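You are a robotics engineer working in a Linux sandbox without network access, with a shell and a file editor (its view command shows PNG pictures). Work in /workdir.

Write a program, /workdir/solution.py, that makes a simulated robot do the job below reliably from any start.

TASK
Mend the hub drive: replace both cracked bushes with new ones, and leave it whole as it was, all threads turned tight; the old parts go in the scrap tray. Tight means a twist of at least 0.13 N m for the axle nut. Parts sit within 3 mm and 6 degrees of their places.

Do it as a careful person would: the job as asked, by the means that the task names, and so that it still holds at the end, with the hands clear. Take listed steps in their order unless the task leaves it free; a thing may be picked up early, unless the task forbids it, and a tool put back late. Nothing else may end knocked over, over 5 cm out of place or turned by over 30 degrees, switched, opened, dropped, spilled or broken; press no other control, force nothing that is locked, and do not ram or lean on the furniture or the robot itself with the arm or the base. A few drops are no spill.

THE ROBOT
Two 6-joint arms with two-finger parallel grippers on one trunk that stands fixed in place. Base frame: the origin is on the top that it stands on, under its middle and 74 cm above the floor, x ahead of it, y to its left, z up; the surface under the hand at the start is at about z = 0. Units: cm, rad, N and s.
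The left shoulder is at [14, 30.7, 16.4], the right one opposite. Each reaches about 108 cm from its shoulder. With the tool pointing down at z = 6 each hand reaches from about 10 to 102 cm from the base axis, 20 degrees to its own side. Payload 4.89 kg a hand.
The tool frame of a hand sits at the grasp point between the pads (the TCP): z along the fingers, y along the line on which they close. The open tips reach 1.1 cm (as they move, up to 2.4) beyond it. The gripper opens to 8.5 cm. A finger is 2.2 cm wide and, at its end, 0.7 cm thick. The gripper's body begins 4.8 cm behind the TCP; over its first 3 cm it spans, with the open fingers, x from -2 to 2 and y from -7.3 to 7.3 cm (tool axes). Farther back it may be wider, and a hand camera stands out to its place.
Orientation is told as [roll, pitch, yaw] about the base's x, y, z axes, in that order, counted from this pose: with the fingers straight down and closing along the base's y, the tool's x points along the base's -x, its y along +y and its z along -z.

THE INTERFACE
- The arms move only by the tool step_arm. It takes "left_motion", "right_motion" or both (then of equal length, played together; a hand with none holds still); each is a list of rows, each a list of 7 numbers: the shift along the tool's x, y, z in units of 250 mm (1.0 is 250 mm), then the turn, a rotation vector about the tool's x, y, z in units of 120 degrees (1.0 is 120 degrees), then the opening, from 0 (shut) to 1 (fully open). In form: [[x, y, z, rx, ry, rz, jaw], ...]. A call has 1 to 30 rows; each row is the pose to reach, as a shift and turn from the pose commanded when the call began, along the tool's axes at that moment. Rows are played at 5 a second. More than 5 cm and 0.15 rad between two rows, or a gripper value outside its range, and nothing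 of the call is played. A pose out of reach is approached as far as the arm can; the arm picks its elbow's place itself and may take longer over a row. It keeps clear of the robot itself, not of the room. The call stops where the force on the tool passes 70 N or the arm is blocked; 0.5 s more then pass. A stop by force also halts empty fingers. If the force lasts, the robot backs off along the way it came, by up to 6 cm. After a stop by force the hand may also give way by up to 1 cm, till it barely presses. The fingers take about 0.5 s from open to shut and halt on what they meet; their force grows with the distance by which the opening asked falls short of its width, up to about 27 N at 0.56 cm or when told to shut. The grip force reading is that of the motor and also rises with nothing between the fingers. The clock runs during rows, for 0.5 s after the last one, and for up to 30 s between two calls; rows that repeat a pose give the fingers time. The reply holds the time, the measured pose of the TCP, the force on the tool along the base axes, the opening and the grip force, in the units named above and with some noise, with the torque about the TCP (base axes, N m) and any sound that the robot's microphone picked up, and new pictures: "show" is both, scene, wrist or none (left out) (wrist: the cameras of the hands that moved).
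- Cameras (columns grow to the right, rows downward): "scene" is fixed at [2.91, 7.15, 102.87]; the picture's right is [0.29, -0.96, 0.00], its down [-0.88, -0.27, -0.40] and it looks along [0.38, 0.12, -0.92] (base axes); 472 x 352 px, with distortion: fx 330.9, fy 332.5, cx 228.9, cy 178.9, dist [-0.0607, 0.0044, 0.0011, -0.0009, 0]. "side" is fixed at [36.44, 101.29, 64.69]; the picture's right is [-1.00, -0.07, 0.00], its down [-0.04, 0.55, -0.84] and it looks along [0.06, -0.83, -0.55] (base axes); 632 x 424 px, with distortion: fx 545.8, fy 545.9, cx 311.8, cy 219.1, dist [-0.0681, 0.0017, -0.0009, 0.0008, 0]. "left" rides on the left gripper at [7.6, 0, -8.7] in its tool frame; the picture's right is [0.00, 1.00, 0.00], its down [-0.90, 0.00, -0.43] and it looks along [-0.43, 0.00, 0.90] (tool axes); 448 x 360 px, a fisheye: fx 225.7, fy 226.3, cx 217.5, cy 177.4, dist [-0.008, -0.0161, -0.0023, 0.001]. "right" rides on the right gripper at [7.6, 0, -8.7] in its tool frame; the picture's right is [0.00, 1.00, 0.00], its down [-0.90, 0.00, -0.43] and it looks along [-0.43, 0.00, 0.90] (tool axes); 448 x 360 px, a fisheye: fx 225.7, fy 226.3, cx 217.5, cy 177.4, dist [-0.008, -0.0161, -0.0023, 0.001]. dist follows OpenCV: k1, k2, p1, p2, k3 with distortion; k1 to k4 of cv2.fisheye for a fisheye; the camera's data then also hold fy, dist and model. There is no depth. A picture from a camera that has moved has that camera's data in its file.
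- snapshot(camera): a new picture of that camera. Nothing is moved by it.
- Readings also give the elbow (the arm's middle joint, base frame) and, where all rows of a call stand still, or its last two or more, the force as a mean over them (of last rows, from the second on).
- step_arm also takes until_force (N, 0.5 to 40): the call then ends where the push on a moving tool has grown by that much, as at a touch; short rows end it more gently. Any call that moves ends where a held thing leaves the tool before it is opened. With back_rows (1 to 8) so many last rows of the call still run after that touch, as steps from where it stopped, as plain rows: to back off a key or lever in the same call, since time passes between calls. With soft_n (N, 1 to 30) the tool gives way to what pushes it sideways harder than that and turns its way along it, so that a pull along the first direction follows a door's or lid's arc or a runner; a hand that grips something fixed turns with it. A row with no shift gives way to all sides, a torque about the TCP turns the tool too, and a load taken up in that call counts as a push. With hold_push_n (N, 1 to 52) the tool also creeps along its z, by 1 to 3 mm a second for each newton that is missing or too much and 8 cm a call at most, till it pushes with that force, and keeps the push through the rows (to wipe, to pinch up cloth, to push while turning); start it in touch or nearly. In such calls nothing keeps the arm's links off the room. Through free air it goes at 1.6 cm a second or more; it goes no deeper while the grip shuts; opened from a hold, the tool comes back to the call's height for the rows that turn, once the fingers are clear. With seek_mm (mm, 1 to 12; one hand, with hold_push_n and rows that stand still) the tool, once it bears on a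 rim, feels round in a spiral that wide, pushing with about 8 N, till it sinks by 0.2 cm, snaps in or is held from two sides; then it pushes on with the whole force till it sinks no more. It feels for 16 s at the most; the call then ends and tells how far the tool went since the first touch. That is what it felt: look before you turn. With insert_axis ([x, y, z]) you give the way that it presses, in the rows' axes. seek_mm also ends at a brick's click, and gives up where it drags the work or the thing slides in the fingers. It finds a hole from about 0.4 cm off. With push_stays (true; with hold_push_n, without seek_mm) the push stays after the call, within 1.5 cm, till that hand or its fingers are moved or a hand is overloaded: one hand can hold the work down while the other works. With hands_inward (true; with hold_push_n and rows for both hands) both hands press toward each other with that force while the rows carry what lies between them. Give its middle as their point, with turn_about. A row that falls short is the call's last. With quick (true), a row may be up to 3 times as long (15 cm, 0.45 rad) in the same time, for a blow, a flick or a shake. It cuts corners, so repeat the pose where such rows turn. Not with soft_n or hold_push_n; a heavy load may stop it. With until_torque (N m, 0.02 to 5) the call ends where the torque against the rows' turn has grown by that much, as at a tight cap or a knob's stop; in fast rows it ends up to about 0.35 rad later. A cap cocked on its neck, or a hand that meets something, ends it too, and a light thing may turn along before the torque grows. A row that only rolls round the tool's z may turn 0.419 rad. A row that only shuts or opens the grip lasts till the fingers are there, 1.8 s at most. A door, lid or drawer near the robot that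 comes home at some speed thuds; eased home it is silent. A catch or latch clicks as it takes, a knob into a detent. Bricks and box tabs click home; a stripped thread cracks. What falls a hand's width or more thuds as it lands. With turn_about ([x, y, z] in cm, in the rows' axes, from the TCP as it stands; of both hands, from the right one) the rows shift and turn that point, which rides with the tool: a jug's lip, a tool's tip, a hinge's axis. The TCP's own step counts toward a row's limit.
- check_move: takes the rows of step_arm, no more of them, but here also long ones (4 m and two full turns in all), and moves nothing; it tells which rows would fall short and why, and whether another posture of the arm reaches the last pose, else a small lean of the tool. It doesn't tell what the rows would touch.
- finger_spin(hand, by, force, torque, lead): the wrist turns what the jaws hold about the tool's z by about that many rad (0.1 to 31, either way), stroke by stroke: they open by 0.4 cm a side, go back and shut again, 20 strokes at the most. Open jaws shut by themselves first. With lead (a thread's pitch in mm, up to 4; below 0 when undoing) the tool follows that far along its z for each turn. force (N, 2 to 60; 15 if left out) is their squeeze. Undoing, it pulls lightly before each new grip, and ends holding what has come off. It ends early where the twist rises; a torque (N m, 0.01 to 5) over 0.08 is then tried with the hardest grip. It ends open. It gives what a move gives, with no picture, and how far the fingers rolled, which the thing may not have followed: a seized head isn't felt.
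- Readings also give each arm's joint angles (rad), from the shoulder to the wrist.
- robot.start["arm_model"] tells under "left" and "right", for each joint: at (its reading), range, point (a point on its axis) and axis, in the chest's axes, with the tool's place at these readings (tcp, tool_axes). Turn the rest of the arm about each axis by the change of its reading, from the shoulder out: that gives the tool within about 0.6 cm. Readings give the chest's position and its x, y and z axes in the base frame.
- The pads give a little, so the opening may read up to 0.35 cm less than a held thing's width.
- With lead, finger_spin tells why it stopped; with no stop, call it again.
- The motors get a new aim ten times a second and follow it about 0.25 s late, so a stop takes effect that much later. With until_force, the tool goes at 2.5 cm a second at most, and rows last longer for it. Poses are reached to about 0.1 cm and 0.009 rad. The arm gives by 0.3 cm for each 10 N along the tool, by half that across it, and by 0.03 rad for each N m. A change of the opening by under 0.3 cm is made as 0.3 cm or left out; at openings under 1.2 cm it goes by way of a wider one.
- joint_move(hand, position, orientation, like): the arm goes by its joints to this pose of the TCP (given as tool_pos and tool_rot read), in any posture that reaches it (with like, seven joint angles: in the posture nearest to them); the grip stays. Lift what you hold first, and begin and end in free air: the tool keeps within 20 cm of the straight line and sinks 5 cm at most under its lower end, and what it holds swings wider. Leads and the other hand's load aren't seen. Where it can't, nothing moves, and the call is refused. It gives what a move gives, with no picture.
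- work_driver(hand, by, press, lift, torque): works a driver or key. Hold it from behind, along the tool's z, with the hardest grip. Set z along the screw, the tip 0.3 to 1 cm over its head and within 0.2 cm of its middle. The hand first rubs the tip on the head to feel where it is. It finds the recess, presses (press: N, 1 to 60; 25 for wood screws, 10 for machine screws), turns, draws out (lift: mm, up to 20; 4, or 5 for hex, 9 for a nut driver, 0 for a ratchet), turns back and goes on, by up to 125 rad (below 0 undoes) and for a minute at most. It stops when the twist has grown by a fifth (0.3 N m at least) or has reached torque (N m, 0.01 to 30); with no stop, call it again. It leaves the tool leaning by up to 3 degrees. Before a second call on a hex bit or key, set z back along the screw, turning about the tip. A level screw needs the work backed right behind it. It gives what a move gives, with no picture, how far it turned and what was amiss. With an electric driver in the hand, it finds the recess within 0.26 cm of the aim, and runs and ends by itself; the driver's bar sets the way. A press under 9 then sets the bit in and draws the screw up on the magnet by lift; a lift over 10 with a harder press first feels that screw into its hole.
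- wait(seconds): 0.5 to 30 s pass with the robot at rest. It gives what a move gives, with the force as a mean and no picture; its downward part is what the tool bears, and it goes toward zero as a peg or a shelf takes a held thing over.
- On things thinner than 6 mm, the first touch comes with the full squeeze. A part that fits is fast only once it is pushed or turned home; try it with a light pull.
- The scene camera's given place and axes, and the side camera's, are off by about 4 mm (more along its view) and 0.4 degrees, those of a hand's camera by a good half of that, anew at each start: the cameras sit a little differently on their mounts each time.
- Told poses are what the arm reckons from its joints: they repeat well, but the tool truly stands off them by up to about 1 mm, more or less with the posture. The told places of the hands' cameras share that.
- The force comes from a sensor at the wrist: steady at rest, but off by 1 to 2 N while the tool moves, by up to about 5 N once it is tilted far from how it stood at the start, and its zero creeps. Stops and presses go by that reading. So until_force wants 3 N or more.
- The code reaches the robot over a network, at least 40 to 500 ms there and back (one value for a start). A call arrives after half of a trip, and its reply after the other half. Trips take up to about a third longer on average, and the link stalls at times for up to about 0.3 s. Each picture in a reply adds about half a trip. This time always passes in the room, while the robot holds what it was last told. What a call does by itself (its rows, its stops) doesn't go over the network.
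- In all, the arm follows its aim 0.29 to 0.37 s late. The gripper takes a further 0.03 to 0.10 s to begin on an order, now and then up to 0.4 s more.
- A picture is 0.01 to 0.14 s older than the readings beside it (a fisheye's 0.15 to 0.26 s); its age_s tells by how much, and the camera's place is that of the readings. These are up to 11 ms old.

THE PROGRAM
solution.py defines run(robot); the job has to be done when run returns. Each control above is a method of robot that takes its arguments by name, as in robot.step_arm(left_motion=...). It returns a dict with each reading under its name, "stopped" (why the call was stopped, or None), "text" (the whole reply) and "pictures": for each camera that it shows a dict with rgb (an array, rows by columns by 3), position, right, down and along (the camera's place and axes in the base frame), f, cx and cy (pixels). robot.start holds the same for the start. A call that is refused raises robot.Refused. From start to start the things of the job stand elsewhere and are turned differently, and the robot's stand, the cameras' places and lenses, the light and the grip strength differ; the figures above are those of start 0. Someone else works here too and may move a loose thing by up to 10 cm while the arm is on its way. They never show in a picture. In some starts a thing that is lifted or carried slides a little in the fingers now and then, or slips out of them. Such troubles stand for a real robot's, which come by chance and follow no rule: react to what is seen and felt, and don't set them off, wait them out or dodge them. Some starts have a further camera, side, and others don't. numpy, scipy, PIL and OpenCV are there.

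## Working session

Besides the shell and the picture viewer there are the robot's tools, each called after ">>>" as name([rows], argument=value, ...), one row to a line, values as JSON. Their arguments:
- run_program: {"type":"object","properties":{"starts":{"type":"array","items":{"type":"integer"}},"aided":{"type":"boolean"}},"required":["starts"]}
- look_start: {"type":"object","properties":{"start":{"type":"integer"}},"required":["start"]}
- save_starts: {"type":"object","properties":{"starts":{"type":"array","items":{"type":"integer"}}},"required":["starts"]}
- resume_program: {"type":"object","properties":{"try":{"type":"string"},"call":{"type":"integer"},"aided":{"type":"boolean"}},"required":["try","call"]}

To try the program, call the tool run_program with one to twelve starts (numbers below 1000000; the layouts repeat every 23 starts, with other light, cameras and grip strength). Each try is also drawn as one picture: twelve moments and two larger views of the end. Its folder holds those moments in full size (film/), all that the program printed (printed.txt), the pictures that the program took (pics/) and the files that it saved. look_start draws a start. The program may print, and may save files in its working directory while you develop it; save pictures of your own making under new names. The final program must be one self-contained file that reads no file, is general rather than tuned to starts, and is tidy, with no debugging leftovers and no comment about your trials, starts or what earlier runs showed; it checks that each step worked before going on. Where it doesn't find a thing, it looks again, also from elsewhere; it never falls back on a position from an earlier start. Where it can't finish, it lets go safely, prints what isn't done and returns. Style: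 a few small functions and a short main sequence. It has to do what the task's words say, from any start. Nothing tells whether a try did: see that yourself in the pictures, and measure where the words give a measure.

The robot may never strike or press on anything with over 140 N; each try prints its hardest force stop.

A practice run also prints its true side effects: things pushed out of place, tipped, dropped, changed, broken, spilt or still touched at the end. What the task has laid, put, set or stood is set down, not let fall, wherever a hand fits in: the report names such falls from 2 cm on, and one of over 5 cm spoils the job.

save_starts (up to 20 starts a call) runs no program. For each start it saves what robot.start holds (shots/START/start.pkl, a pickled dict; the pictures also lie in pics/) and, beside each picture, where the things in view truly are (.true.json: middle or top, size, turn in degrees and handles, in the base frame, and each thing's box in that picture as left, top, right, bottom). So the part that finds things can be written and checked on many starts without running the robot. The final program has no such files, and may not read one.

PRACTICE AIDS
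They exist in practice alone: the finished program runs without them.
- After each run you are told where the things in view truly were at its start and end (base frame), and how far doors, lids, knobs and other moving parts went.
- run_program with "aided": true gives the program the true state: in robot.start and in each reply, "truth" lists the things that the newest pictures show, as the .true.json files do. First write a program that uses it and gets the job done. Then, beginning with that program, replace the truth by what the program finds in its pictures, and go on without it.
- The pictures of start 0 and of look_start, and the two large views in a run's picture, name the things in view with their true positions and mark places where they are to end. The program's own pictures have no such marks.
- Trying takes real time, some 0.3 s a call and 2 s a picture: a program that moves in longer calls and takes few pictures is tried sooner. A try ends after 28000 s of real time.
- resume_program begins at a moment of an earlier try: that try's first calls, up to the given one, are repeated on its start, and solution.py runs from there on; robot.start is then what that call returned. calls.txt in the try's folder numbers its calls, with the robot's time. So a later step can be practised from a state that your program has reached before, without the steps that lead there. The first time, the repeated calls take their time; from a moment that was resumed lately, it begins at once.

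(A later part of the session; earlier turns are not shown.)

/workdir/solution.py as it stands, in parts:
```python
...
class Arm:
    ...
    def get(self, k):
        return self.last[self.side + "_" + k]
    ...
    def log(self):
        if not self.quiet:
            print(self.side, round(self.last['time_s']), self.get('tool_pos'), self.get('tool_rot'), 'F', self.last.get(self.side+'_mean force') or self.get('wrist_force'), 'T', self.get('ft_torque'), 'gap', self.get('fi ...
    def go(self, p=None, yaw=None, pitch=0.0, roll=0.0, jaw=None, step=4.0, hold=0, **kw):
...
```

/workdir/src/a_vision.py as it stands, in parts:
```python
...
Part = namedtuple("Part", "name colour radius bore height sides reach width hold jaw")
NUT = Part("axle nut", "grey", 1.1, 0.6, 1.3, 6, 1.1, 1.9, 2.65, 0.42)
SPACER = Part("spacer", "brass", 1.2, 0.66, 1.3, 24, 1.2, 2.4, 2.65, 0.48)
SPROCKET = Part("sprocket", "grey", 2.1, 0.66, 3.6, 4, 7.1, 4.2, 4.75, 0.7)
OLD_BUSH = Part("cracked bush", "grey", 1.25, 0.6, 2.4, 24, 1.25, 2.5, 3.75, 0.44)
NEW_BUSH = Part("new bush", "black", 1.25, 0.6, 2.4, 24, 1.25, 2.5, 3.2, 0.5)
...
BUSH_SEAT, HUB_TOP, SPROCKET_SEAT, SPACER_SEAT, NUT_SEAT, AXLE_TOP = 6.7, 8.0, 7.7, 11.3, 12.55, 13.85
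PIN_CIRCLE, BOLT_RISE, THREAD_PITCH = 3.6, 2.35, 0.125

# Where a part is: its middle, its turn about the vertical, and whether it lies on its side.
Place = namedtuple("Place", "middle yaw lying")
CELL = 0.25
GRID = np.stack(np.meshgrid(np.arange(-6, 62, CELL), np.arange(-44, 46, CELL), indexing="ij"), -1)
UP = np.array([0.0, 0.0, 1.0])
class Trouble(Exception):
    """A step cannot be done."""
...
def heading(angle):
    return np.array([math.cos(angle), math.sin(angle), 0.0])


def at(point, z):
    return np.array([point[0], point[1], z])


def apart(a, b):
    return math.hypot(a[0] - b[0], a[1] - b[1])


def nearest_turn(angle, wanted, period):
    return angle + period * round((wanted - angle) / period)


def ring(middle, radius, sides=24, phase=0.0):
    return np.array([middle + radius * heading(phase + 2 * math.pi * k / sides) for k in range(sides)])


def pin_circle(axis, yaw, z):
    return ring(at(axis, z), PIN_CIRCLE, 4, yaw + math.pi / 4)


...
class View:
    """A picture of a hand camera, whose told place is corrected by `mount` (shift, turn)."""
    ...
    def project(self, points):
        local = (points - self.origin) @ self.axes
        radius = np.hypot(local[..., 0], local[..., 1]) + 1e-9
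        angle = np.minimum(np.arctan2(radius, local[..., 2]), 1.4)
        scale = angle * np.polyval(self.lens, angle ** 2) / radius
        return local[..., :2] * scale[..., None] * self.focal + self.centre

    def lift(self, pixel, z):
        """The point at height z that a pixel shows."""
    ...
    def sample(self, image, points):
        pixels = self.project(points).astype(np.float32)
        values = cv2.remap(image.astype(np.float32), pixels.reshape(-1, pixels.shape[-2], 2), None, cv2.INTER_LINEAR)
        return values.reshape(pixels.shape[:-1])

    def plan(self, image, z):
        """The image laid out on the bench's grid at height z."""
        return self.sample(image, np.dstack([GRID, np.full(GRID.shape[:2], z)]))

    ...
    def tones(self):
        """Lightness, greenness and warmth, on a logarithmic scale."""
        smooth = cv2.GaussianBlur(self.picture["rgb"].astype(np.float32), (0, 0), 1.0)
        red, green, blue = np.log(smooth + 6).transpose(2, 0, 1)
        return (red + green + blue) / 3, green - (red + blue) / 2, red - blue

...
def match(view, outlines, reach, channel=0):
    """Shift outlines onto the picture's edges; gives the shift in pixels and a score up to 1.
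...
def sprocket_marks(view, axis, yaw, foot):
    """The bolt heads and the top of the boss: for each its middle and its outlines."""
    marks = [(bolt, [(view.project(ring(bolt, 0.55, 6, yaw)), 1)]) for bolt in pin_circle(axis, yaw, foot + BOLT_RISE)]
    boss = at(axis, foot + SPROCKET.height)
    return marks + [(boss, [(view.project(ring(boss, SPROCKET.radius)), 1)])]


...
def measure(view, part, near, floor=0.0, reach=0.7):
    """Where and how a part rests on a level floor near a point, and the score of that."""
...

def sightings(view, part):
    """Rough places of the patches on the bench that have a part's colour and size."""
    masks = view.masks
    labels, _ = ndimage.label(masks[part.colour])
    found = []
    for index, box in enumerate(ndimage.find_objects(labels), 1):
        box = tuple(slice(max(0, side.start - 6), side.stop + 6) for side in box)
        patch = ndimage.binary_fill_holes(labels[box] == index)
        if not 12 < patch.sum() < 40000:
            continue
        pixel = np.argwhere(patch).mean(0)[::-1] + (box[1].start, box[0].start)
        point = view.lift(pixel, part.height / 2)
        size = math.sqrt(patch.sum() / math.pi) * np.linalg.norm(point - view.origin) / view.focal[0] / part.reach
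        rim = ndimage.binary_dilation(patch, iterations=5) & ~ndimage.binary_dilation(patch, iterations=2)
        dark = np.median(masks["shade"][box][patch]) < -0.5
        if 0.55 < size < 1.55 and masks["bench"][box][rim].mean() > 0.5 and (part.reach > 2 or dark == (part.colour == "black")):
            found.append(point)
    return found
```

```bash
cd /workdir && grep -o "gap [0-9.]* [0-9.]*" runs/016_start0/printed.txt | sort | uniq -c | sort -rn | head -8; grep -o "gap [0-9.]* [0-9.]*" runs/015_start0/printed.txt | sort | uniq -c | sort -rn | head; python - <<'E'
import re
s=open('/workdir/src/a_vision.py').read()
s=s.replace('''[(view.project(ring(bolt, 0.55, 6, yaw)), 1)]''','''[(view.project(ring(bolt, 0.5)), 1)]''')
old=s[s.index('def sightings'):]
new='''def sightings(view, part, floor=0.0):
    """Rough places of the patches on the bench that have a part's colour, size and roundness."""
    masks = view.masks
    labels, _ = ndimage.label(masks[part.colour])
    found = []
    for index, box in enumerate(ndimage.find_objects(labels), 1):
        box = tuple(slice(max(0, side.start - 6), side.stop + 6) for side in box)
        patch = ndimage.binary_fill_holes(labels[box] == index)
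        if not 20 < patch.sum() < 40000:
            continue
        pixels = np.argwhere(patch)[:, ::-1] + (box[1].start, box[0].start)
        point = view.lift(pixels.mean(0), floor + part.height / 2)
        size = math.sqrt(patch.sum() / math.pi) * np.linalg.norm(point - view.origin) / view.focal[0] / part.reach
        narrow, wide = np.linalg.eigvalsh(np.cov(pixels.T))
        rim = ndimage.binary_dilation(patch, iterations=5) & ~ndimage.binary_dilation(patch, iterations=2)
        dark = np.median(masks["shade"][box][patch]) < -0.5
        if (0.55 < size < 1.55 and narrow > 0.25 * wide and masks["bench"][box][rim].mean() > 0.5 and on_bench(point)
                and (part is SPROCKET or dark == (part is NEW_BUSH))):
            found.append(point)
    return found


def tray_in(view):
    """The middle of the red tray and the direction of its length, if the picture shows it whole."""
    labels, count = ndimage.label(view.plan(view.masks["red"], TRAY_RIM - 0.3) > 0.5)
    if count:
        cells = GRID[labels == 1 + np.bincount(labels.ravel())[1:].argmax()]
        middle, sides, turn = cv2.minAreaRect(cells.astype(np.float32))
        if abs(np.sort(sides) - TRAY_SIZE).max() < 1.8:
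            return at(middle, 0.0), heading(math.radians(turn + 90 * (sides[1] > sides[0])))
    return None
'''
s=s.replace(old,new)
s=s.replace('''def nearest_turn''','''def on_bench(point):
    return bool(np.all((GRID[0, 0] < point[:2]) & (point[:2] < GRID[-1, -1])))


def nearest_turn''')
s=s.replace('''PIN_CIRCLE, BOLT_RISE, THREAD_PITCH = 3.6, 2.35, 0.125
''','''PIN_CIRCLE, BOLT_RISE, THREAD_PITCH = 3.6, 2.35, 0.125
TRAY_SIZE, TRAY_FLOOR, TRAY_RIM = (10, 13), 0.4, 3.5
''')
s=s.replace('1.1, 1.9, 2.65, 0.42','1.1, 1.9, 2.6, 0.42')
open('/workdir/src/a_vision.py','w').write(s)
E
cat > src/b_hand.py <<'E'


# ---------------------------------------------------------------- moving

DOWN = np.diag([-1.0, 1.0, -1.0])
FINGER_TIP, FINGER_HALF_WIDTH = 2.4, 1.1

# A pose of the tool. A pitch over 0 leans it toward its heading, away from its camera.
Pose = namedtuple("Pose", "pos yaw pitch")
# A part in the fingers: its middle in tool axes, the tool's pitch that stands it up, its turn against the tool.
Held = namedtuple("Held", "part offset pitch spin")


def frame(yaw, pitch):
    return Rotation.from_euler("yz", [pitch, yaw]).as_matrix() @ DOWN


def hand_points(jaw):
    """Points on the fingers, the gripper's body and the camera, in tool axes."""
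    half = 4.25 * jaw
    levels = [(1.1, half, 2.3), (1.1, half + 0.7, 2.3), (1.1, half + 1.3, 0), (1.6, half + 2.6, -2),
              (2, 7, -4.8), (2, 3.5, -4.8), (2, 0, -4.8), (3.8, 4, -7.8), (3.8, 0, -7.8)]
    body = [(x * a, y * b, z) for x, y, z in levels for a in (-1, 0, 1) for b in (-1, 1)]
    return np.array(body + [(x, y, z) for x, z in ((6, -7.8), (8.3, -7.1), (11.3, -9)) for y in (-2.5, 0, 2.5)])


class Hand:
    def __init__(self, robot, side):
        self.robot, self.side = robot, side
        self.reading, self.jaw, self.held = robot.start, 1.0, None

    def read(self, name):
        return self.reading[f"{self.side}_{name}"]

    @property
    def axes(self):
        return Rotation.from_euler("xyz", self.read("tool_rot")).as_matrix() @ DOWN

    @property
    def pose(self):
        """The measured pose, its yaw counted through the wrist's whole range."""
        joints, (_, pitch, yaw) = self.read("joint angles"), self.read("tool_rot")
        wound = (joints[0] - joints[6]) * (1 if self.side == "right" else -1)
        return Pose(np.array(self.read("tool_pos")), nearest_turn(yaw, wound, 2 * math.pi), pitch)

    def row(self, shift, turn=(0, 0, 0)):
        return [float(value) for value in (*self.axes.T @ shift / 25, *np.divide(turn, math.radians(120)), self.jaw)]

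    def rows_to(self, goal, count):
        start = self.pose
        between = [Pose(*(a + (b - a) * k / count for a, b in zip(start, goal))) for k in range(1, count + 1)]
        return [self.row(pos - start.pos, Rotation.from_matrix(self.axes.T @ frame(yaw, pitch)).as_rotvec())
                for pos, yaw, pitch in between]

    def play(self, rows, **options):
        """Play rows; tells whether they were stopped."""
        self.reading = self.robot.step_arm(**{self.side + "_motion": rows}, **options)
        if self.held and not self.grips(self.held.part):
            self.held = None
            raise Slipped
        return bool(self.reading["stopped"])

    def grips(self, part):
        return -0.7 < self.read("finger_gap") - part.width < 0.4

    def reaches(self, *poses):
        rows = self.rows_to(poses[0], 3) + [self.rows_to(pose, 1)[0] for pose in poses[1:]]
        return "short" not in self.robot.check_move(**{self.side + "_motion": rows})["text"]

    def move(self, goal, **options):
        """Go straight to a pose; tells whether the tool got there."""
        for _ in range(4):
            start = self.pose
            turn = math.hypot(goal.yaw - start.yaw, goal.pitch - start.pitch)
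            count = math.ceil(max(np.linalg.norm(goal.pos - start.pos) / 3.5, turn / 0.13, 1))
            rows = self.rows_to(goal, count)[:22]
            if self.play(rows + rows[-1:], **options):
                return False
            if count <= 22:
                break
        return np.linalg.norm(self.pose.pos - goal.pos) < 0.5 and abs(self.pose.yaw - goal.yaw) < 0.05

    def nudge(self, shift, step=0.5, **options):
        """Shift the commanded pose; tells whether that was stopped."""
        count = min(29, math.ceil(np.linalg.norm(shift) / step + 1e-6))
        rows = [self.row(shift * k / count) for k in range(1, count + 1)]
        return self.play(rows + rows[-1:], **options)

    def settle(self, pos):
        """Take out the last fraction of a millimetre."""
        for _ in range(3):
            error = pos - self.pose.pos
            if math.hypot(*error[:2]) < 0.035:
                break
            self.nudge(0.6 * error)

    def roll(self, turn, rise=0.0, step=0.41, **options):
        """Turn about the upright tool's own axis, anticlockwise from above; tells whether that was stopped."""
        count = min(29, math.ceil(abs(turn) / step + 1e-6))
        rows = [self.row(UP * rise * k / count, (0, 0, -turn * k / count)) for k in range(1, count + 1)]
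        return self.play(rows + rows[-1:], **options)

    def open(self, jaw):
        self.held = None
        if jaw != self.jaw:
            self.jaw = jaw
            self.play([self.row(0 * UP)])

    def shut_on(self, part):
        self.open(0.0)
        return self.grips(part)

    def lower(self, z, force=6, step=0.5):
        """Go down to a height or to a touch; gives how far above that height the tool is then."""
        self.nudge(UP * (z - self.pose.pos[2]), step, until_force=force)
        return self.pose.pos[2] - z

    def rise(self, z):
        if self.pose.pos[2] < z - 0.2:
            self.nudge(UP * (z - self.pose.pos[2]), 2.0)
E
cat > src/c_bench.py <<'E'


# ---------------------------------------------------------------- the bench

SURVEY = [Pose(np.array([x, y, 29.0]), 0.0, pitch)
          for x, y, pitch in ((38, -18, 0.1), (38, 10, 0.1), (26, 14, 0.35), (26, -10, 0.35))]
SURE = 0.7


class Bench:
    """The right hand at the bench: what it has seen there, and how it takes up and sets down parts."""

    def __init__(self, robot):
        self.hand = Hand(robot, "right")
        self.base = np.array(robot.start["arm_model"]["right"]["point"][0])
        self.mount = np.zeros(6)
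        self.clear = np.zeros(GRID.shape[:2], bool)
        self.axis, self.sprocket_on = None, True
        self.views, self.places, self.bumps = [], {}, []

    def look(self):
        """Take a picture and bring the map of the clear bench up to date."""
        view = View(self.hand.robot.snapshot(camera="right")["pictures"]["right"], self.mount)
        if not self.hand.held:
            over_fingers = np.zeros(view.masks["bench"].shape)
            over_fingers[8:int(view.centre[1]), 70:-70] = 1
            steep = np.linalg.norm(GRID - view.origin[:2], axis=-1) < 0.5 * view.origin[2]
            self.clear &= ~(steep & (view.plan(over_fingers, 0) > 0.5))
            self.clear |= view.plan(view.masks["bench"], 0) > 0.7
        return view

    def survey(self, aside=0.0):
        """Look over the whole bench."""
        self.hand.rise(self.travel_height())
        self.hand.open(1.0)
        self.views = []
        for pose in SURVEY:
            self.hand.rise(pose.pos[2])
            self.hand.move(pose._replace(pos=pose.pos - (aside, aside, 0)))
            self.views.append(self.look())
        self.clear = np.any([view.plan(view.masks["bench"], 0) > 0.7 for view in self.views], 0)

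    def heights(self, without=None):
        """How high things may stand on each cell. What hides the far bench is taken to slope up like the leaflet."""
        taken = ~self.clear
        backdrop = np.logical_and.accumulate(taken[::-1])[::-1]
        heights = np.maximum(3.6 * taken, 2.2 * CELL * backdrop.cumsum(0))
        if without is not None:
            heights[np.linalg.norm(GRID - without.middle[:2], axis=-1) < 2.2] = 0
        radius = np.linalg.norm(GRID - self.axis[:2], axis=-1)
        for within, height in ((7.2 * self.sprocket_on, 10.2), (6.0, 10.2), (2.2, AXLE_TOP)):
            heights[radius < within] = height
        return heights

    def best_pose(self, poses, jaw, heights):
        """Of some poses the one within reach where the hand keeps best clear of things."""
        grown = [ndimage.maximum_filter(heights, size) for size in (3, 9, 17)]

        def cost(pose):
            points = pose.pos + hand_points(jaw) @ frame(pose.yaw, pose.pitch).T
            cells = np.clip(np.rint((points[:, :2] - GRID[0, 0]) / CELL).astype(int), 0, np.array(heights.shape) - 1)
            overlap = [np.clip(layer[tuple(cells.T)] - points[:, 2], 0, 2).sum() for layer in grown]
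            bumped = sum(apart(pose.pos, old.pos) < 1 and abs(math.sin(pose.yaw - old.yaw)) < 0.4 for old in self.bumps)
            return np.dot(overlap, (3, 0.5, 0.05)) + 0.1 * abs(pose.yaw - self.hand.pose.yaw) + 5 * abs(pose.pitch) + 20 * bumped

        for pose in sorted((pose for pose in poses if self.wrist_allows(pose)), key=cost):
            if self.hand.reaches(pose._replace(pos=at(pose.pos, self.travel_height())), pose._replace(pos=pose.pos - 0.3 * UP)):
                return pose
        return None

    def mid_yaw(self, point):
        """The tool's yaw over a point with the wrist in the middle of its range."""
        return math.atan2(point[1] - self.base[1], point[0] - self.base[0]) - math.asin(13.4 / max(14, apart(point, self.base)))

    def wrist_allows(self, pose):
        return abs(pose.yaw - self.mid_yaw(pose.pos)) < 2.85

    def travel_height(self):
        return AXLE_TOP + 1 + (self.hand.held.part.hold if self.hand.held else FINGER_TIP)

    def travel(self, pose, height=0.0):
        """Go to over a pose, above everything on the bench."""
        height = max(height, self.travel_height())
        self.hand.rise(height)
        goal = pose._replace(pos=at(pose.pos, height))
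        if not (self.hand.move(goal) or self.hand.move(goal)):
            raise Trouble("the hand can't get to where it has to go")

    def grasps(self, part, place):
        """The poses in which a part can be taken."""
        if place.lying:
            ways = [(place.yaw + k * math.pi, -0.35) for k in range(-2, 3)]
        else:
            step = math.pi / (3 if part is NUT else 12)
            ways = [(place.yaw + k * step, pitch) for k in range(round(-5 / step), round(5 / step)) for pitch in (0, 0.3, -0.3)]
        return [self.grasp(part, place, *way) for way in ways]

    @staticmethod
    def grasp(part, place, yaw, pitch):
        lowest = FINGER_TIP * math.cos(pitch) + FINGER_HALF_WIDTH * abs(math.sin(pitch)) + 0.15
        over = lowest - part.width / 2 if place.lying else max(lowest, part.hold) - part.height / 2
        ahead = (over * math.sin(pitch) - 0.4 * place.lying) / math.cos(pitch)
        return Pose(place.middle + over * UP + ahead * heading(yaw), yaw, pitch)

    def plan_grasp(self, part, place):
        heights = self.heights(place)
        if part is SPROCKET:
            heights[heights < 4] = 0
        return self.best_pose(self.grasps(part, place), part.jaw, heights)

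    def seen(self, part, views, near):
        """The places where some pictures show a part, the nearest first."""
        found = [measure(view, part, point, reach=0.4 * part.reach) for view in views for point in sightings(view, part)]
        places = []
        for place, score in sorted(found, key=lambda item: -item[1]):
            if score > SURE and all(apart(place.middle, other.middle) > 2 for other in places):
                places.append(place)
        return sorted(places, key=lambda place: apart(place.middle, near))

    def guesses(self, part):
        """Where a part may be: where it last was, then what the last and new surveys show."""
        last = self.places.pop(part, None)
        near = self.axis if last is None else last.middle
        yield from self.seen(part, self.views, near) if last is None else [last]
        for aside in (0.0, 5.0):
            self.survey(aside)
            yield from self.seen(part, self.views, near)

    def find(self, part):
        """Look for a part from close above."""
        for guess in self.guesses(part):
            pose = self.plan_grasp(part, guess)
            if pose:
                self.travel(pose)
                self.hand.open(part.jaw)
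                for place in self.seen(part, [self.look()], guess.middle):
                    return place._replace(yaw=nearest_turn(place.yaw, guess.yaw, math.pi if place.lying else 2 * math.pi / part.sides))
        raise Trouble(f"no {part.name} is to be found within reach")

    def pick(self, part):
        """One try at taking a part off the bench."""
        hand = self.hand
        place = self.places[part] = self.find(part)
        pose = self.plan_grasp(part, place)
        if not pose:
            return False
        self.travel(pose)
        if hand.lower(pose.pos[2] + 3.2, step=2) < 0.5:
            close, score = fit(self.look(), part, [place._replace(yaw=place.yaw + turn) for turn in np.linspace(-0.06, 0.06, 13)], 0.5)
            if score < SURE:
                return False
            pose = self.grasp(part, close, pose.yaw + close.yaw - place.yaw if part is NUT else pose.yaw, pose.pitch)
            hand.move(pose._replace(pos=pose.pos + 3.2 * UP))
            if hand.lower(pose.pos[2]) < 0.3:
                return self.take_hold(part, close)
        self.bumps.append(pose)
        return False

    def take_hold(self, part, place):
        hand = self.hand
        if not hand.shut_on(part):
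            hand.open(part.jaw)
            return False
        offset = hand.axes.T @ (place.middle - hand.pose.pos) * (1, 0, 1)
        pitch = hand.pose.pitch + 1.2 * place.lying
        hand.held = Held(part, offset, pitch * (abs(pitch) > 0.05), place.yaw - hand.pose.yaw)
        return True

    def holding_pose(self, point, foot, yaw):
        """The pose that has the held part upright over a point with its underside at height `foot`."""
        held = self.hand.held
        return Pose(at(point, foot + held.part.height / 2) - frame(yaw, held.pitch) @ held.offset, yaw, held.pitch)

    def free_spots(self, part, clear):
        """Spots where a part has room, the roomiest and nearest to the drive first."""
        room = ndimage.distance_transform_edt(np.pad(clear, 1))[1:-1, 1:-1] * CELL - part.reach
        away = np.linalg.norm(GRID - self.axis[:2], axis=-1)
        handy = (np.linalg.norm(GRID - self.base[:2], axis=-1) > 30) & (GRID[..., 0] > 16) & (away > 10 + part.reach)
        worth = np.where(handy & (room > 0.5), np.minimum(room, 4.5) - 0.08 * away, -np.inf)
        while np.isfinite(worth.max()):
            spot = GRID[np.unravel_index(worth.argmax(), worth.shape)]
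            yield spot
            worth[np.linalg.norm(GRID - spot, axis=-1) < 4] = -np.inf

    def park(self):
        """Set the held part down on a free spot, leaving room for the sprocket while that is on the drive."""
        hand, held = self.hand, self.hand.held
        clear = self.clear.copy()
        if self.sprocket_on:
            clear &= np.linalg.norm(GRID - next(self.free_spots(SPROCKET, clear), self.axis[:2]), axis=-1) > SPROCKET.reach + 1
        for spot in self.free_spots(held.part, clear):
            yaws = np.arange(-4, 5, math.pi / 12)
            pose = self.best_pose([self.holding_pose(spot, 0, yaw) for yaw in yaws], held.part.jaw, self.heights())
            if pose:
                self.places[held.part] = Place(at(spot, held.part.height / 2), pose.yaw + held.spin, False)
                self.travel(pose)
                if self.set_down(pose.pos[2]):
                    self.clear &= np.linalg.norm(GRID - spot, axis=-1) > held.part.reach
                    return
        raise Trouble(f"there is no room to set down the {held.part.name}")

    def set_down(self, z, leeway=1.0):
        """Lower the held part till it rests, about at tool height z, and let go."""
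        hand, part = self.hand, self.hand.held.part
        force = 7 if part is SPROCKET else 4
        if hand.lower(z + 1.2, force + 2, step=2) > leeway - 1.2 + 0.5 or hand.lower(z - 0.6, force, step=0.15) > 0.6 + leeway:
            return False
        hand.open(part.jaw)
        hand.rise(hand.pose.pos[2] + part.height + 1)
        return True

    def fetch(self, part):
        """Take a part off the bench, upright in an upright hand; any other way it is first set down anew."""
        for _ in range(8):
            if self.pick(part):
                if not self.hand.held.pitch:
                    return
                self.park()
        raise Trouble(f"the {part.name} can't be taken up")
E
cat > src/d_job.py <<'E'


# ---------------------------------------------------------------- the job

HEX = math.pi / 3
STROKE = 5 * HEX
TIGHT = 0.24
SPIRAL = [0 * UP, *ring(0 * UP, 0.1, 6), *ring(0 * UP, 0.19, 12), *ring(0 * UP, 0.29, 16)]


class Job(Bench):
    def __init__(self, robot):
        super().__init__(robot)
        self.hub_yaw, self.tray, self.scrap_side, self.cracked = 0.0, None, UP, []

    def make_room(self):
        """Fold the left arm up out of the way, which also swings its shoulder back from the bench."""
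        left = Hand(self.hand.robot, "left")
        self.hand.rise(38)
        self.hand.move(Pose(np.array([38.0, -18, 38]), 0.0, 0.0))
        left.rise(48)
        if not all(left.move(Pose(np.array(pos), 0.0, 0.0)) for pos in ((42.0, 42, 58), (36.0, 27, 60))):
            raise Trouble("the left arm doesn't get out of the way")

    def find_drive(self):
        for aside in (0.0, 5.0):
            self.survey(aside)
            found = [measure(view, SPROCKET, point, SPROCKET_SEAT, 3.5)
                     for view in self.views for point in sightings(view, SPROCKET, SPROCKET_SEAT)]
            for place, score in sorted(found, key=lambda item: -item[1]):
                if score > SURE and self.calibrate(place):
                    return
        raise Trouble("the hub drive isn't to be seen")

    def calibrate(self, place):
        """Look at the sprocket from four sides, and fit the axle's place and the camera's mount to that."""
        self.axis, shots = at(place.middle, 0.0), []
        yaw = nearest_turn(place.yaw, 0.0, math.pi / 2)
        for side, height in ((0, 27), (2, 17), (1, 17), (0, 17), (-1, 17)):
            self.travel(Pose(self.axis + 3.5 * heading(side * math.pi / 2), side * math.pi / 2, 0.0), height)
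            view = self.look()
            marks = sprocket_marks(view, self.axis, yaw, SPROCKET_SEAT)
            shift, score = match(view, [line for _, lines in marks for line in lines], 14)
            if score < SURE:
                return False
            pixels = [view.project(point) + shift + match(view, [(line + shift, sign) for line, sign in lines], 2)[0]
                      for point, lines in marks]
            shots.append((view.picture, np.array(pixels)))

        def errors(guess):
            points = np.vstack([pin_circle(guess[6:], guess[8], SPROCKET_SEAT + BOLT_RISE), at(guess[6:], SPACER_SEAT)])
            misses = [View(picture, guess[:6]).project(points) - pixels for picture, pixels in shots]
            return np.concatenate([*np.reshape(misses, (-1, 2)), guess[:3] * 0.75, guess[3:6] * 37])

        result = least_squares(errors, [*np.zeros(6), *self.axis[:2], yaw], loss="soft_l1", f_scale=0.3)
        self.mount, self.axis, self.hub_yaw = result.x[:6], at(result.x[6:], 0.0), result.x[8]
        return np.median(abs(result.fun)) < 0.5

    def reach_onto_drive(self, part, point, foot, yaw):
        """Come down around a part on the drive and take hold of it."""
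        hand, pose = self.hand, Pose(at(point, foot + part.hold), yaw, 0.0)
        hand.rise(self.travel_height())
        hand.open(part.jaw)
        self.travel(pose)
        if hand.lower(pose.pos[2]) > 0.3:
            raise Trouble(f"something is in the way of the {part.name}")
        hand.settle(pose.pos)
        return self.take_hold(part, Place(at(point, foot + part.height / 2), self.hub_yaw, False))

    def wrist_range(self):
        middle = self.mid_yaw(self.axis)
        return middle - STROKE / 2, middle + STROKE / 2

    def regrip_nut(self, yaw):
        """Open, turn the hand by whole flats to about `yaw` and grip again."""
        hand = self.hand
        hand.open(0.34)
        hand.roll(nearest_turn(0.0, yaw - hand.pose.yaw, HEX))
        if not hand.shut_on(NUT):
            raise Trouble("the fingers miss the axle nut")

    def unscrew_nut(self):
        hand, (low, high) = self.hand, self.wrist_range()
        if not self.reach_onto_drive(NUT, self.axis, NUT_SEAT, nearest_turn(self.hub_yaw, low + HEX / 2, HEX)):
            raise Trouble("the fingers miss the axle nut")
        turns = 0.0
        while turns < 13:
            turn = high - hand.pose.yaw
            turns += turn / (2 * math.pi)
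            height = NUT_SEAT + NUT.hold + min(turns * THREAD_PITCH, 0.75)
            hand.roll(turn, height - hand.pose.pos[2])
            if turns > 6.8:
                if not hand.nudge(UP, 0.1, until_force=5):
                    return
                hand.nudge(UP * (height - hand.pose.pos[2]))
            self.regrip_nut(low)
        raise Trouble("the axle nut doesn't come off")

    def lift_off(self, part, foot):
        """Take a part off the axle and set it aside. If it slips, see whether it has fallen back."""
        hand = self.hand
        for attempt in range(4):
            try:
                if not hand.held and not self.reach_onto_drive(part, self.axis, foot, nearest_turn(hand.pose.yaw, 0.8, HEX)):
                    if attempt:
                        return
                    raise Trouble(f"the fingers miss the {part.name}")
                if hand.nudge(UP * (self.travel_height() - hand.pose.pos[2]), 0.4, until_force=25):
                    raise Trouble(f"the {part.name} is stuck")
                self.sprocket_on &= part is not SPROCKET
                return self.park()
            except Slipped:
                continue
        raise Trouble(f"the {part.name} keeps slipping")

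    def strip_drive(self):
        self.unscrew_nut()
        self.lift_off(NUT, NUT_SEAT + 0.75)
        self.lift_off(SPACER, SPACER_SEAT)
        self.lift_off(SPROCKET, SPROCKET_SEAT)

    def find_cracked(self):
        """Cracked bushes are grey where sound ones are black."""
        pockets, shades = pin_circle(self.axis, self.hub_yaw, BUSH_SEAT + OLD_BUSH.height), []
        self.hand.open(1.0)
        for yaw in np.array([0, 1, 2, -1]) * math.pi / 2:
            self.travel(Pose(self.axis + 5 * heading(yaw), yaw, 0.0), 19)
            view = self.look()
            light = view.tones[0]
            shades.append([np.median(view.sample(light, ring(pocket, 0.95)))
                           - np.median(view.sample(light, ring(at(pocket, HUB_TOP), 1.9))) for pocket in pockets])
            order = np.argsort(np.mean(shades, 0))
            if len(shades) > 1 and np.diff(np.mean(shades, 0)[order])[1] > 0.3:
                self.cracked = list(pockets[order[2:]])
                return
        raise Trouble("two cracked bushes can't be told from the sound ones")

    def pocket_yaw(self, pocket):
        """A yaw at which the fingers stand between the neighbouring bushes."""
        yaw = math.atan2(*(pocket - self.axis)[1::-1])
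        return nearest_turn(yaw, self.mid_yaw(self.axis), math.pi)

    def find_tray(self):
        for aside in (None, 0.0, 5.0):
            if aside is not None:
                self.survey(aside)
            found = [(apart(tray[0], view.origin), tray) for view in self.views if (tray := tray_in(view))]
            if found:
                return min(found, key=lambda item: item[0])[1]
        raise Trouble("the scrap tray isn't to be seen")

    def lay_in_tray(self):
        """Set the held bush into the tray, at the other end from the last one."""
        for _ in range(6):
            middle, length = self.tray
            side = length * (-1 if length @ self.scrap_side > 0 else 1)
            heights = self.heights()
            heights[heights < 4] = 0
            poses = [self.holding_pose(middle + 2.5 * side, TRAY_FLOOR, yaw) for yaw in np.arange(-4, 5, math.pi / 12)]
            pose = self.best_pose(poses, OLD_BUSH.jaw, heights)
            if not pose:
                break
            self.travel(pose)
            self.tray = tray_in(self.look()) or self.find_tray()
            if apart(self.tray[0], middle) < 1 and abs(self.tray[1] @ length) > 0.95:
                if self.set_down(pose.pos[2]):
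                    self.scrap_side = side
                    return
                self.bumps.append(pose)
        raise Trouble("the cracked bush can't be set into the tray")

    def scrap_bush(self, pocket):
        hand = self.hand
        self.tray = self.tray or self.find_tray()
        for attempt in range(6):
            try:
                if not self.reach_onto_drive(OLD_BUSH, pocket, BUSH_SEAT + 0.1, self.pocket_yaw(pocket)):
                    self.fetch(OLD_BUSH)
                hand.nudge(2 * UP, 0.3)
                return self.lay_in_tray()
            except Slipped:
                continue
        raise Trouble("the cracked bush keeps slipping")

    def has_slid(self):
        """Whether the held part is no longer where the fingers took it."""
        hand, held = self.hand, self.hand.held
        place = Place(hand.pose.pos + hand.axes @ held.offset, hand.pose.yaw + held.spin, False)
        seen, score = fit(self.look(), held.part, [place], 0.6)
        return False

    def bring(self, part, point, rim, yaw):
        """Fetch a part and bring it over a point of the drive; gives the pose in which it touches height `rim`."""
        self.fetch(part)
        pose = self.holding_pose(point, rim, yaw(self.hand.held))
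        self.travel(pose)
        return None if self.has_slid() else pose

    def feel_in(self, pose, depth, force):
        """From just over `pose`, try the held part at nearby points till it sinks by `depth`."""
        hand = self.hand
        if hand.lower(pose.pos[2] + 0.3, force) > 0.2:
            return False
        for offset in SPIRAL:
            hand.nudge(pose.pos + offset + 0.3 * UP - hand.pose.pos)
            hand.settle(pose.pos + offset + 0.3 * UP)
            if hand.lower(pose.pos[2] - depth, force, step=0.1) < depth - 0.3:
                return True
            hand.rise(pose.pos[2] + 0.45)
        return False

    def fit_part(self, part, point, rim, yaw, seat):
        """Bring a part and seat it, anew if it slides, slips or doesn't go in."""
        for _ in range(6):
            try:
                pose = self.bring(part, point, rim, yaw)
                if pose and seat(pose):
                    return
                if self.hand.held:
                    self.park()
            except Slipped:
                continue
        raise Trouble(f"the {part.name} doesn't go into its place")

    def press_home(self, point, top, jaw):
        """Press on a part with the fingertips; tells whether its top comes down to its height."""
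        hand = self.hand
        hand.rise(top + 1.5 + FINGER_TIP)
        hand.open(jaw)
        hand.nudge(at(point - hand.pose.pos, 0.0))
        home = any(hand.lower(top + FINGER_TIP - 0.9, force, step=0.15) < 1.05 for force in (14, 14, 14))
        hand.rise(self.travel_height())
        return home

    def fit_bush(self, pocket):
        def seat(pose):
            if not self.feel_in(pose, 0.6, 7):
                return False
            self.hand.open(OLD_BUSH.jaw)
            if not self.press_home(pocket, pocket[2], 0.0):
                raise Trouble("the new bush doesn't go home")
            return True

        self.fit_part(NEW_BUSH, pocket, HUB_TOP, lambda held: self.pocket_yaw(pocket), seat)
        self.places.pop(NEW_BUSH)
        self.views = []

    def swap_bushes(self):
        self.find_cracked()
        for pocket in self.cracked:
            self.scrap_bush(pocket)
        for pocket in self.cracked:
            self.fit_bush(pocket)

    def fit_sprocket(self):
        hand = self.hand

        def yaw(held):
            straight = nearest_turn(self.hub_yaw - held.spin, self.mid_yaw(self.axis), 2 * math.pi)
            return straight if self.wrist_allows(Pose(self.axis, straight, 0.0)) else nearest_turn(straight, 0.8, math.pi)

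        def seat(pose):
            if not self.feel_in(pose, 1.5, 8):
                return False
            home = pose.pos[2] - (AXLE_TOP - 1.8 - SPROCKET_SEAT)
            for turn in (0.0, 0.02, -0.04, 0.06, -0.08):
                hand.roll(turn)
                if any(hand.lower(home - 0.5, 8, step=0.15) < 0.7 for _ in range(2)):
                    hand.open(SPROCKET.jaw)
                    self.sprocket_on = True
                    return True
                hand.rise(home + 1.8)
            return False

        self.fit_part(SPROCKET, self.axis, AXLE_TOP - 1.8, yaw, seat)

    def fit_spacer(self):
        def seat(pose):
            return self.feel_in(pose, 0.8, 5) and self.set_down(pose.pos[2] - AXLE_TOP + SPACER_SEAT, 0.3)

        self.fit_part(SPACER, self.axis, AXLE_TOP, lambda held: nearest_turn(0.0, self.hand.pose.yaw, 0.1), seat)

    def fit_nut(self):
        high = self.wrist_range()[1]
        self.fit_part(NUT, self.axis, AXLE_TOP, lambda held: high, lambda pose: self.feel_in(pose, 0.7, 4))

    def screw_nut(self):
        hand, (low, high) = self.hand, self.wrist_range()
        turns = 0.0
        while turns < 11:
            start = hand.pose
            sink = min(THREAD_PITCH * STROKE / (2 * math.pi), start.pos[2] - NUT_SEAT - NUT.hold)
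            stopped = hand.roll(low - start.yaw, -sink, 0.18, until_torque=0.08)
            turns += (start.yaw - hand.pose.yaw) / (2 * math.pi)
            self.regrip_nut(high)
            if stopped and self.tighten():
                if turns < 5.5:
                    raise Trouble("the axle nut binds before it is down")
                return hand.open(NUT.jaw)
        raise Trouble("the axle nut doesn't get tight")

    def tighten(self):
        hand = self.hand
        hand.open(0.34)
        slack = hand.read("ft_torque")[2]
        hand.shut_on(NUT)
        for _ in range(25):
            hand.roll(-0.03)
            if abs(hand.read("ft_torque")[2] - slack) > TIGHT:
                return True
        return False

    def build_drive(self):
        self.fit_sprocket()
        self.fit_spacer()
        self.fit_nut()
        self.screw_nut()

    def withdraw(self):
        """Set down what is still held and lift the hand clear."""
        try:
            if self.hand.held:
                self.park()
        except (Trouble, Slipped):
            self.hand.lower(FINGER_TIP)
        self.hand.open(max(self.hand.jaw, OLD_BUSH.jaw))
        self.hand.rise(30)


def run(robot):
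    job = Job(robot)
    steps = [job.make_room, job.find_drive, job.strip_drive, job.swap_bushes, job.build_drive]
    try:
        while steps:
            steps[0]()
            steps.pop(0)
    except (Trouble, Slipped, robot.Refused) as trouble:
        print(f"Stopped: {trouble}. Not done:", ", ".join(step.__name__.replace("_", " ") for step in steps))
    job.withdraw()
E
cat > dev/dbg.py <<'E'


# ======== development logging (not part of the final program)
import functools, pickle as _pickle, traceback as _tb
_run = run
_S = {"depth": 0, "t": 0.0, "truth": [], "n": 0, "log": [], "job": None}
np.set_printoptions(precision=2, suppress=True, linewidth=200)
def _f(v):
    if isinstance(v, Part): return v.name
    if isinstance(v, (Pose, Place, Held)): return type(v).__name__[:2] + "(" + ",".join(_f(x) for x in v) + ")"
    if isinstance(v, (float, np.floating)): return f"{v:.2f}"
    if isinstance(v, np.ndarray): return str(v) if v.size < 10 else "arr"
    if isinstance(v, (list, tuple)): return "[" + ",".join(_f(x) for x in v[:5]) + "]"
    if isinstance(v, View): return "view"
    if callable(v): return "fn"
    return str(v)
def _log(*a):
    _S["log"].append(f"{_S['n']:4d} {_S['t']:5.0f} " + " " * _S["depth"] + " ".join(str(x) for x in a))
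def _trace(owner, name):
    fn = getattr(owner, name) if owner else globals()[name]
    @functools.wraps(fn)
    def w(*a, **k):
        args = a[1:] if owner else a
        if owner: _log(">", name, *[_f(x) for x in args])
        _S["depth"] += 1
        try:
            r = fn(*a, **k)
        except BaseException as e:
            _S["depth"] -= 1; _log("!", name, type(e).__name__, e); raise
        _S["depth"] -= 1
        if r is not None: _log("<", name, _f(r))
        return r
    setattr(owner, name, w) if owner else globals().__setitem__(name, w)
for _n in "survey best_pose seen find pick take_hold park set_down fetch".split(): _trace(Bench, _n)
for _n in [n for n, v in vars(Job).items() if callable(v) and n not in ("__init__", "wrist_range", "pocket_yaw", "regrip_nut")]: _trace(Job, _n)
_trace(None, "measure"); _trace(None, "tray_in")
_fit = fit
def fit(view, part, places, reach):
    r = _fit(view, part, places, reach)
    import sys
    if sys._getframe(1).f_code.co_name != "measure": _log("fit", part.name, _f(r), "from", _f(places[len(places) // 2]))
    return r
_NAMES = ("new bush", "cracked bush", "axle nut", "axle spacer", "chain sprocket", "scrap tray")
class _Proxy:
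    def __init__(self, robot): self._r = robot; self.start = robot.start; self.Refused = robot.Refused; self.prev = {}
    def __getattr__(self, name):
        fn = getattr(self._r, name)
        def call(**k):
            _S["n"] += 1
            r = fn(**k)
            _S["t"] = r.get("time_s", _S["t"])
            if name == "step_arm":
                s = "right" if "right_motion" in k else "left"
                extra = {a: b for a, b in k.items() if "motion" not in a}
                other = [f"{a}={b}" for a, b in r.items() if "sound" in a or "heard" in a]
                _log(".", s[0], r[s + "_tool_pos"], r[s + "_tool_rot"], "F", r[s + "_wrist_force"], "Tz", r[s + "_ft_torque"][2], "gap", r[s + "_finger_gap"], extra or "", ("STOP " + r["stopped"][:110]) if r["stopped"] else "", *other)
            elif name == "check_move":
                if "short" in r["text"]: _log(". check", r["text"][:110])
            elif name == "snapshot":
                _log(". PIC", _S["n"])
                now = {(t["name"], tuple(t["centre"]), t["yaw"], t["tilt"]) for t in r.get("truth") or [] if t["name"] in _NAMES}
                for t in sorted(now - set(self.prev)): _log(". TRUE", *t)
                self.prev = now | set(self.prev)
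            return r
        return call
_init = Job.__init__
def _init2(self, robot): _S["job"] = self; _init(self, robot)
Job.__init__ = _init2
def run(robot):
    try:
        _run(_Proxy(robot))
    except Exception:
        print(_tb.format_exc()[-900:]); _log(_tb.format_exc())
    j = _S["job"]
    _log("mount", list(np.round(j.mount, 5)), "axis", j.axis, j.hub_yaw)
    open("log.txt", "w").write("\n".join(_S["log"]) + "\n")
    _pickle.dump(dict(mount=j.mount, axis=j.axis, yaw=j.hub_yaw, clear=j.clear), open("state.pkl", "wb"))
    print("slips", sum("! " in l and "Slipped" in l for l in _S["log"]))
E
cat > dev/build.sh <<'E'
#!/bin/bash
cd /workdir
cat src/a_vision.py src/b_hand.py src/c_bench.py src/d_job.py > dev/main.py
if [ "$1" = final ]; then cp dev/main.py solution.py; else cat dev/main.py dev/dbg.py > solution.py; fi
python -c "import solution" && wc -l dev/main.py; rm -rf __pycache__
E
chmod +x dev/build.sh; dev/build.sh
```

```text
      8 gap 2.92 0.0
      6 gap 2.92 0.1
      3 gap 1.93 26.7
      3 gap 1.93 26.5
      3 gap 1.88 26.7
      3 gap 1.88 26.5
      2 gap 1.93 27.0
      2 gap 1.93 26.4
      3 gap 3.88 0.0
      3 gap 3.8 0.1
      2 gap 5.95 0.1
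      2 gap 4.2 26.7
      2 gap 3.88 0.1
      2 gap 3.8 0.0
      2 gap 2.4 26.8
      2 gap 1.88 26.9
      1 gap 4.2 27.1
      1 gap 4.2 26.9
925 dev/main.py
```

>>> run_program(starts=[0,6], aided=true)

```text
start 0: the program ran to its end; ended at 877 s after 464 calls; force stops 0; side effects: none; picture: runs/019_start0/film.png
truly, at the start (base frame, cm): new bush middle [30.5, 18.4, 1.2], turned -96.0 degrees; new bush middle [18.3, 2.8, 1.2], turned -157.0 degrees; chain sprocket middle [31.5, 8.0, 9.5], turned -90.0 degrees; axle spacer middle [31.5, 8.0, 11.9], turned -90.0 degrees; axle nut middle [31.5, 8.0, 13.2], turned -90.0 degrees; scrap top [30.7, 29.4, 0.4], turned -103.0 degrees; leaflet middle [58.8, 9.2, 13.3], turned -87.0 degrees
truly, at the end (base frame, cm): new bush middle [34.0, 10.5, 7.9], turned 38.0 degrees; new bush middle [34.0, 5.4, 7.9], turned -53.0 degrees; chain sprocket middle [31.5, 8.0, 9.5], turned -90.0 degrees; axle spacer middle [43.5, 12.8, 0.7], turned 53.0 degrees; axle nut middle [39.7, 20.3, 0.7], turned 41.0 degrees; cracked bush middle [30.9, 31.4, 1.6], turned -94.0 degrees; cracked bush middle [30.2, 27.0, 1.6], turned -94.0 degrees; scrap top [30.7, 29.4, 0.4], turned -103.0 degrees; leaflet middle [58.8, 9.2, 13.3], turned -87.0 degrees; scrap tray middle [30.7, 29.4, 1.8], turned -103.0 degrees
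Stopped: the spacer doesn't go into its place. Not done: build drive
slips 0

start 6: the program ran to its end; ended at 1084 s after 529 calls; force stops 0; side effects: none; picture: runs/019_start6/film.png
truly, at the start (base frame, cm): new bush middle [22.6, -19.5, 1.2], turned -106.0 degrees; new bush middle [45.3, 3.1, 1.2], turned -101.0 degrees; chain sprocket middle [31.5, 8.0, 9.5], turned -90.0 degrees; axle spacer middle [31.5, 8.0, 11.9], turned -90.0 degrees; axle nut middle [31.5, 8.0, 13.2], turned -90.0 degrees; scrap top [32.8, 22.9, 0.4], turned -102.0 degrees; leaflet middle [59.6, 12.5, 13.3], turned -93.0 degrees; blue plug middle [39.4, -36.6, 0.7], turned -90.0 degrees
truly, at the end (base frame, cm): new bush middle [34.1, 10.6, 7.9], turned -59.0 degrees; new bush middle [34.0, 5.5, 7.9], turned 20.0 degrees; chain sprocket middle [31.5, 8.1, 9.5], turned -90.0 degrees; axle spacer middle [43.3, 7.1, 0.7], turned 95.0 degrees; axle nut middle [41.3, -3.9, 0.7], turned 131.0 degrees; cracked bush middle [33.0, 25.1, 1.6], turned -94.0 degrees; cracked bush middle [32.3, 20.5, 1.6], turned -80.0 degrees; scrap top [32.8, 22.9, 0.4], turned -102.0 degrees; leaflet middle [59.6, 12.5, 13.3], turned -93.0 degrees; scrap tray middle [32.8, 22.9, 1.8], turned -102.0 degrees
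Stopped: the spacer doesn't go into its place. Not done: build drive
slips 0
```

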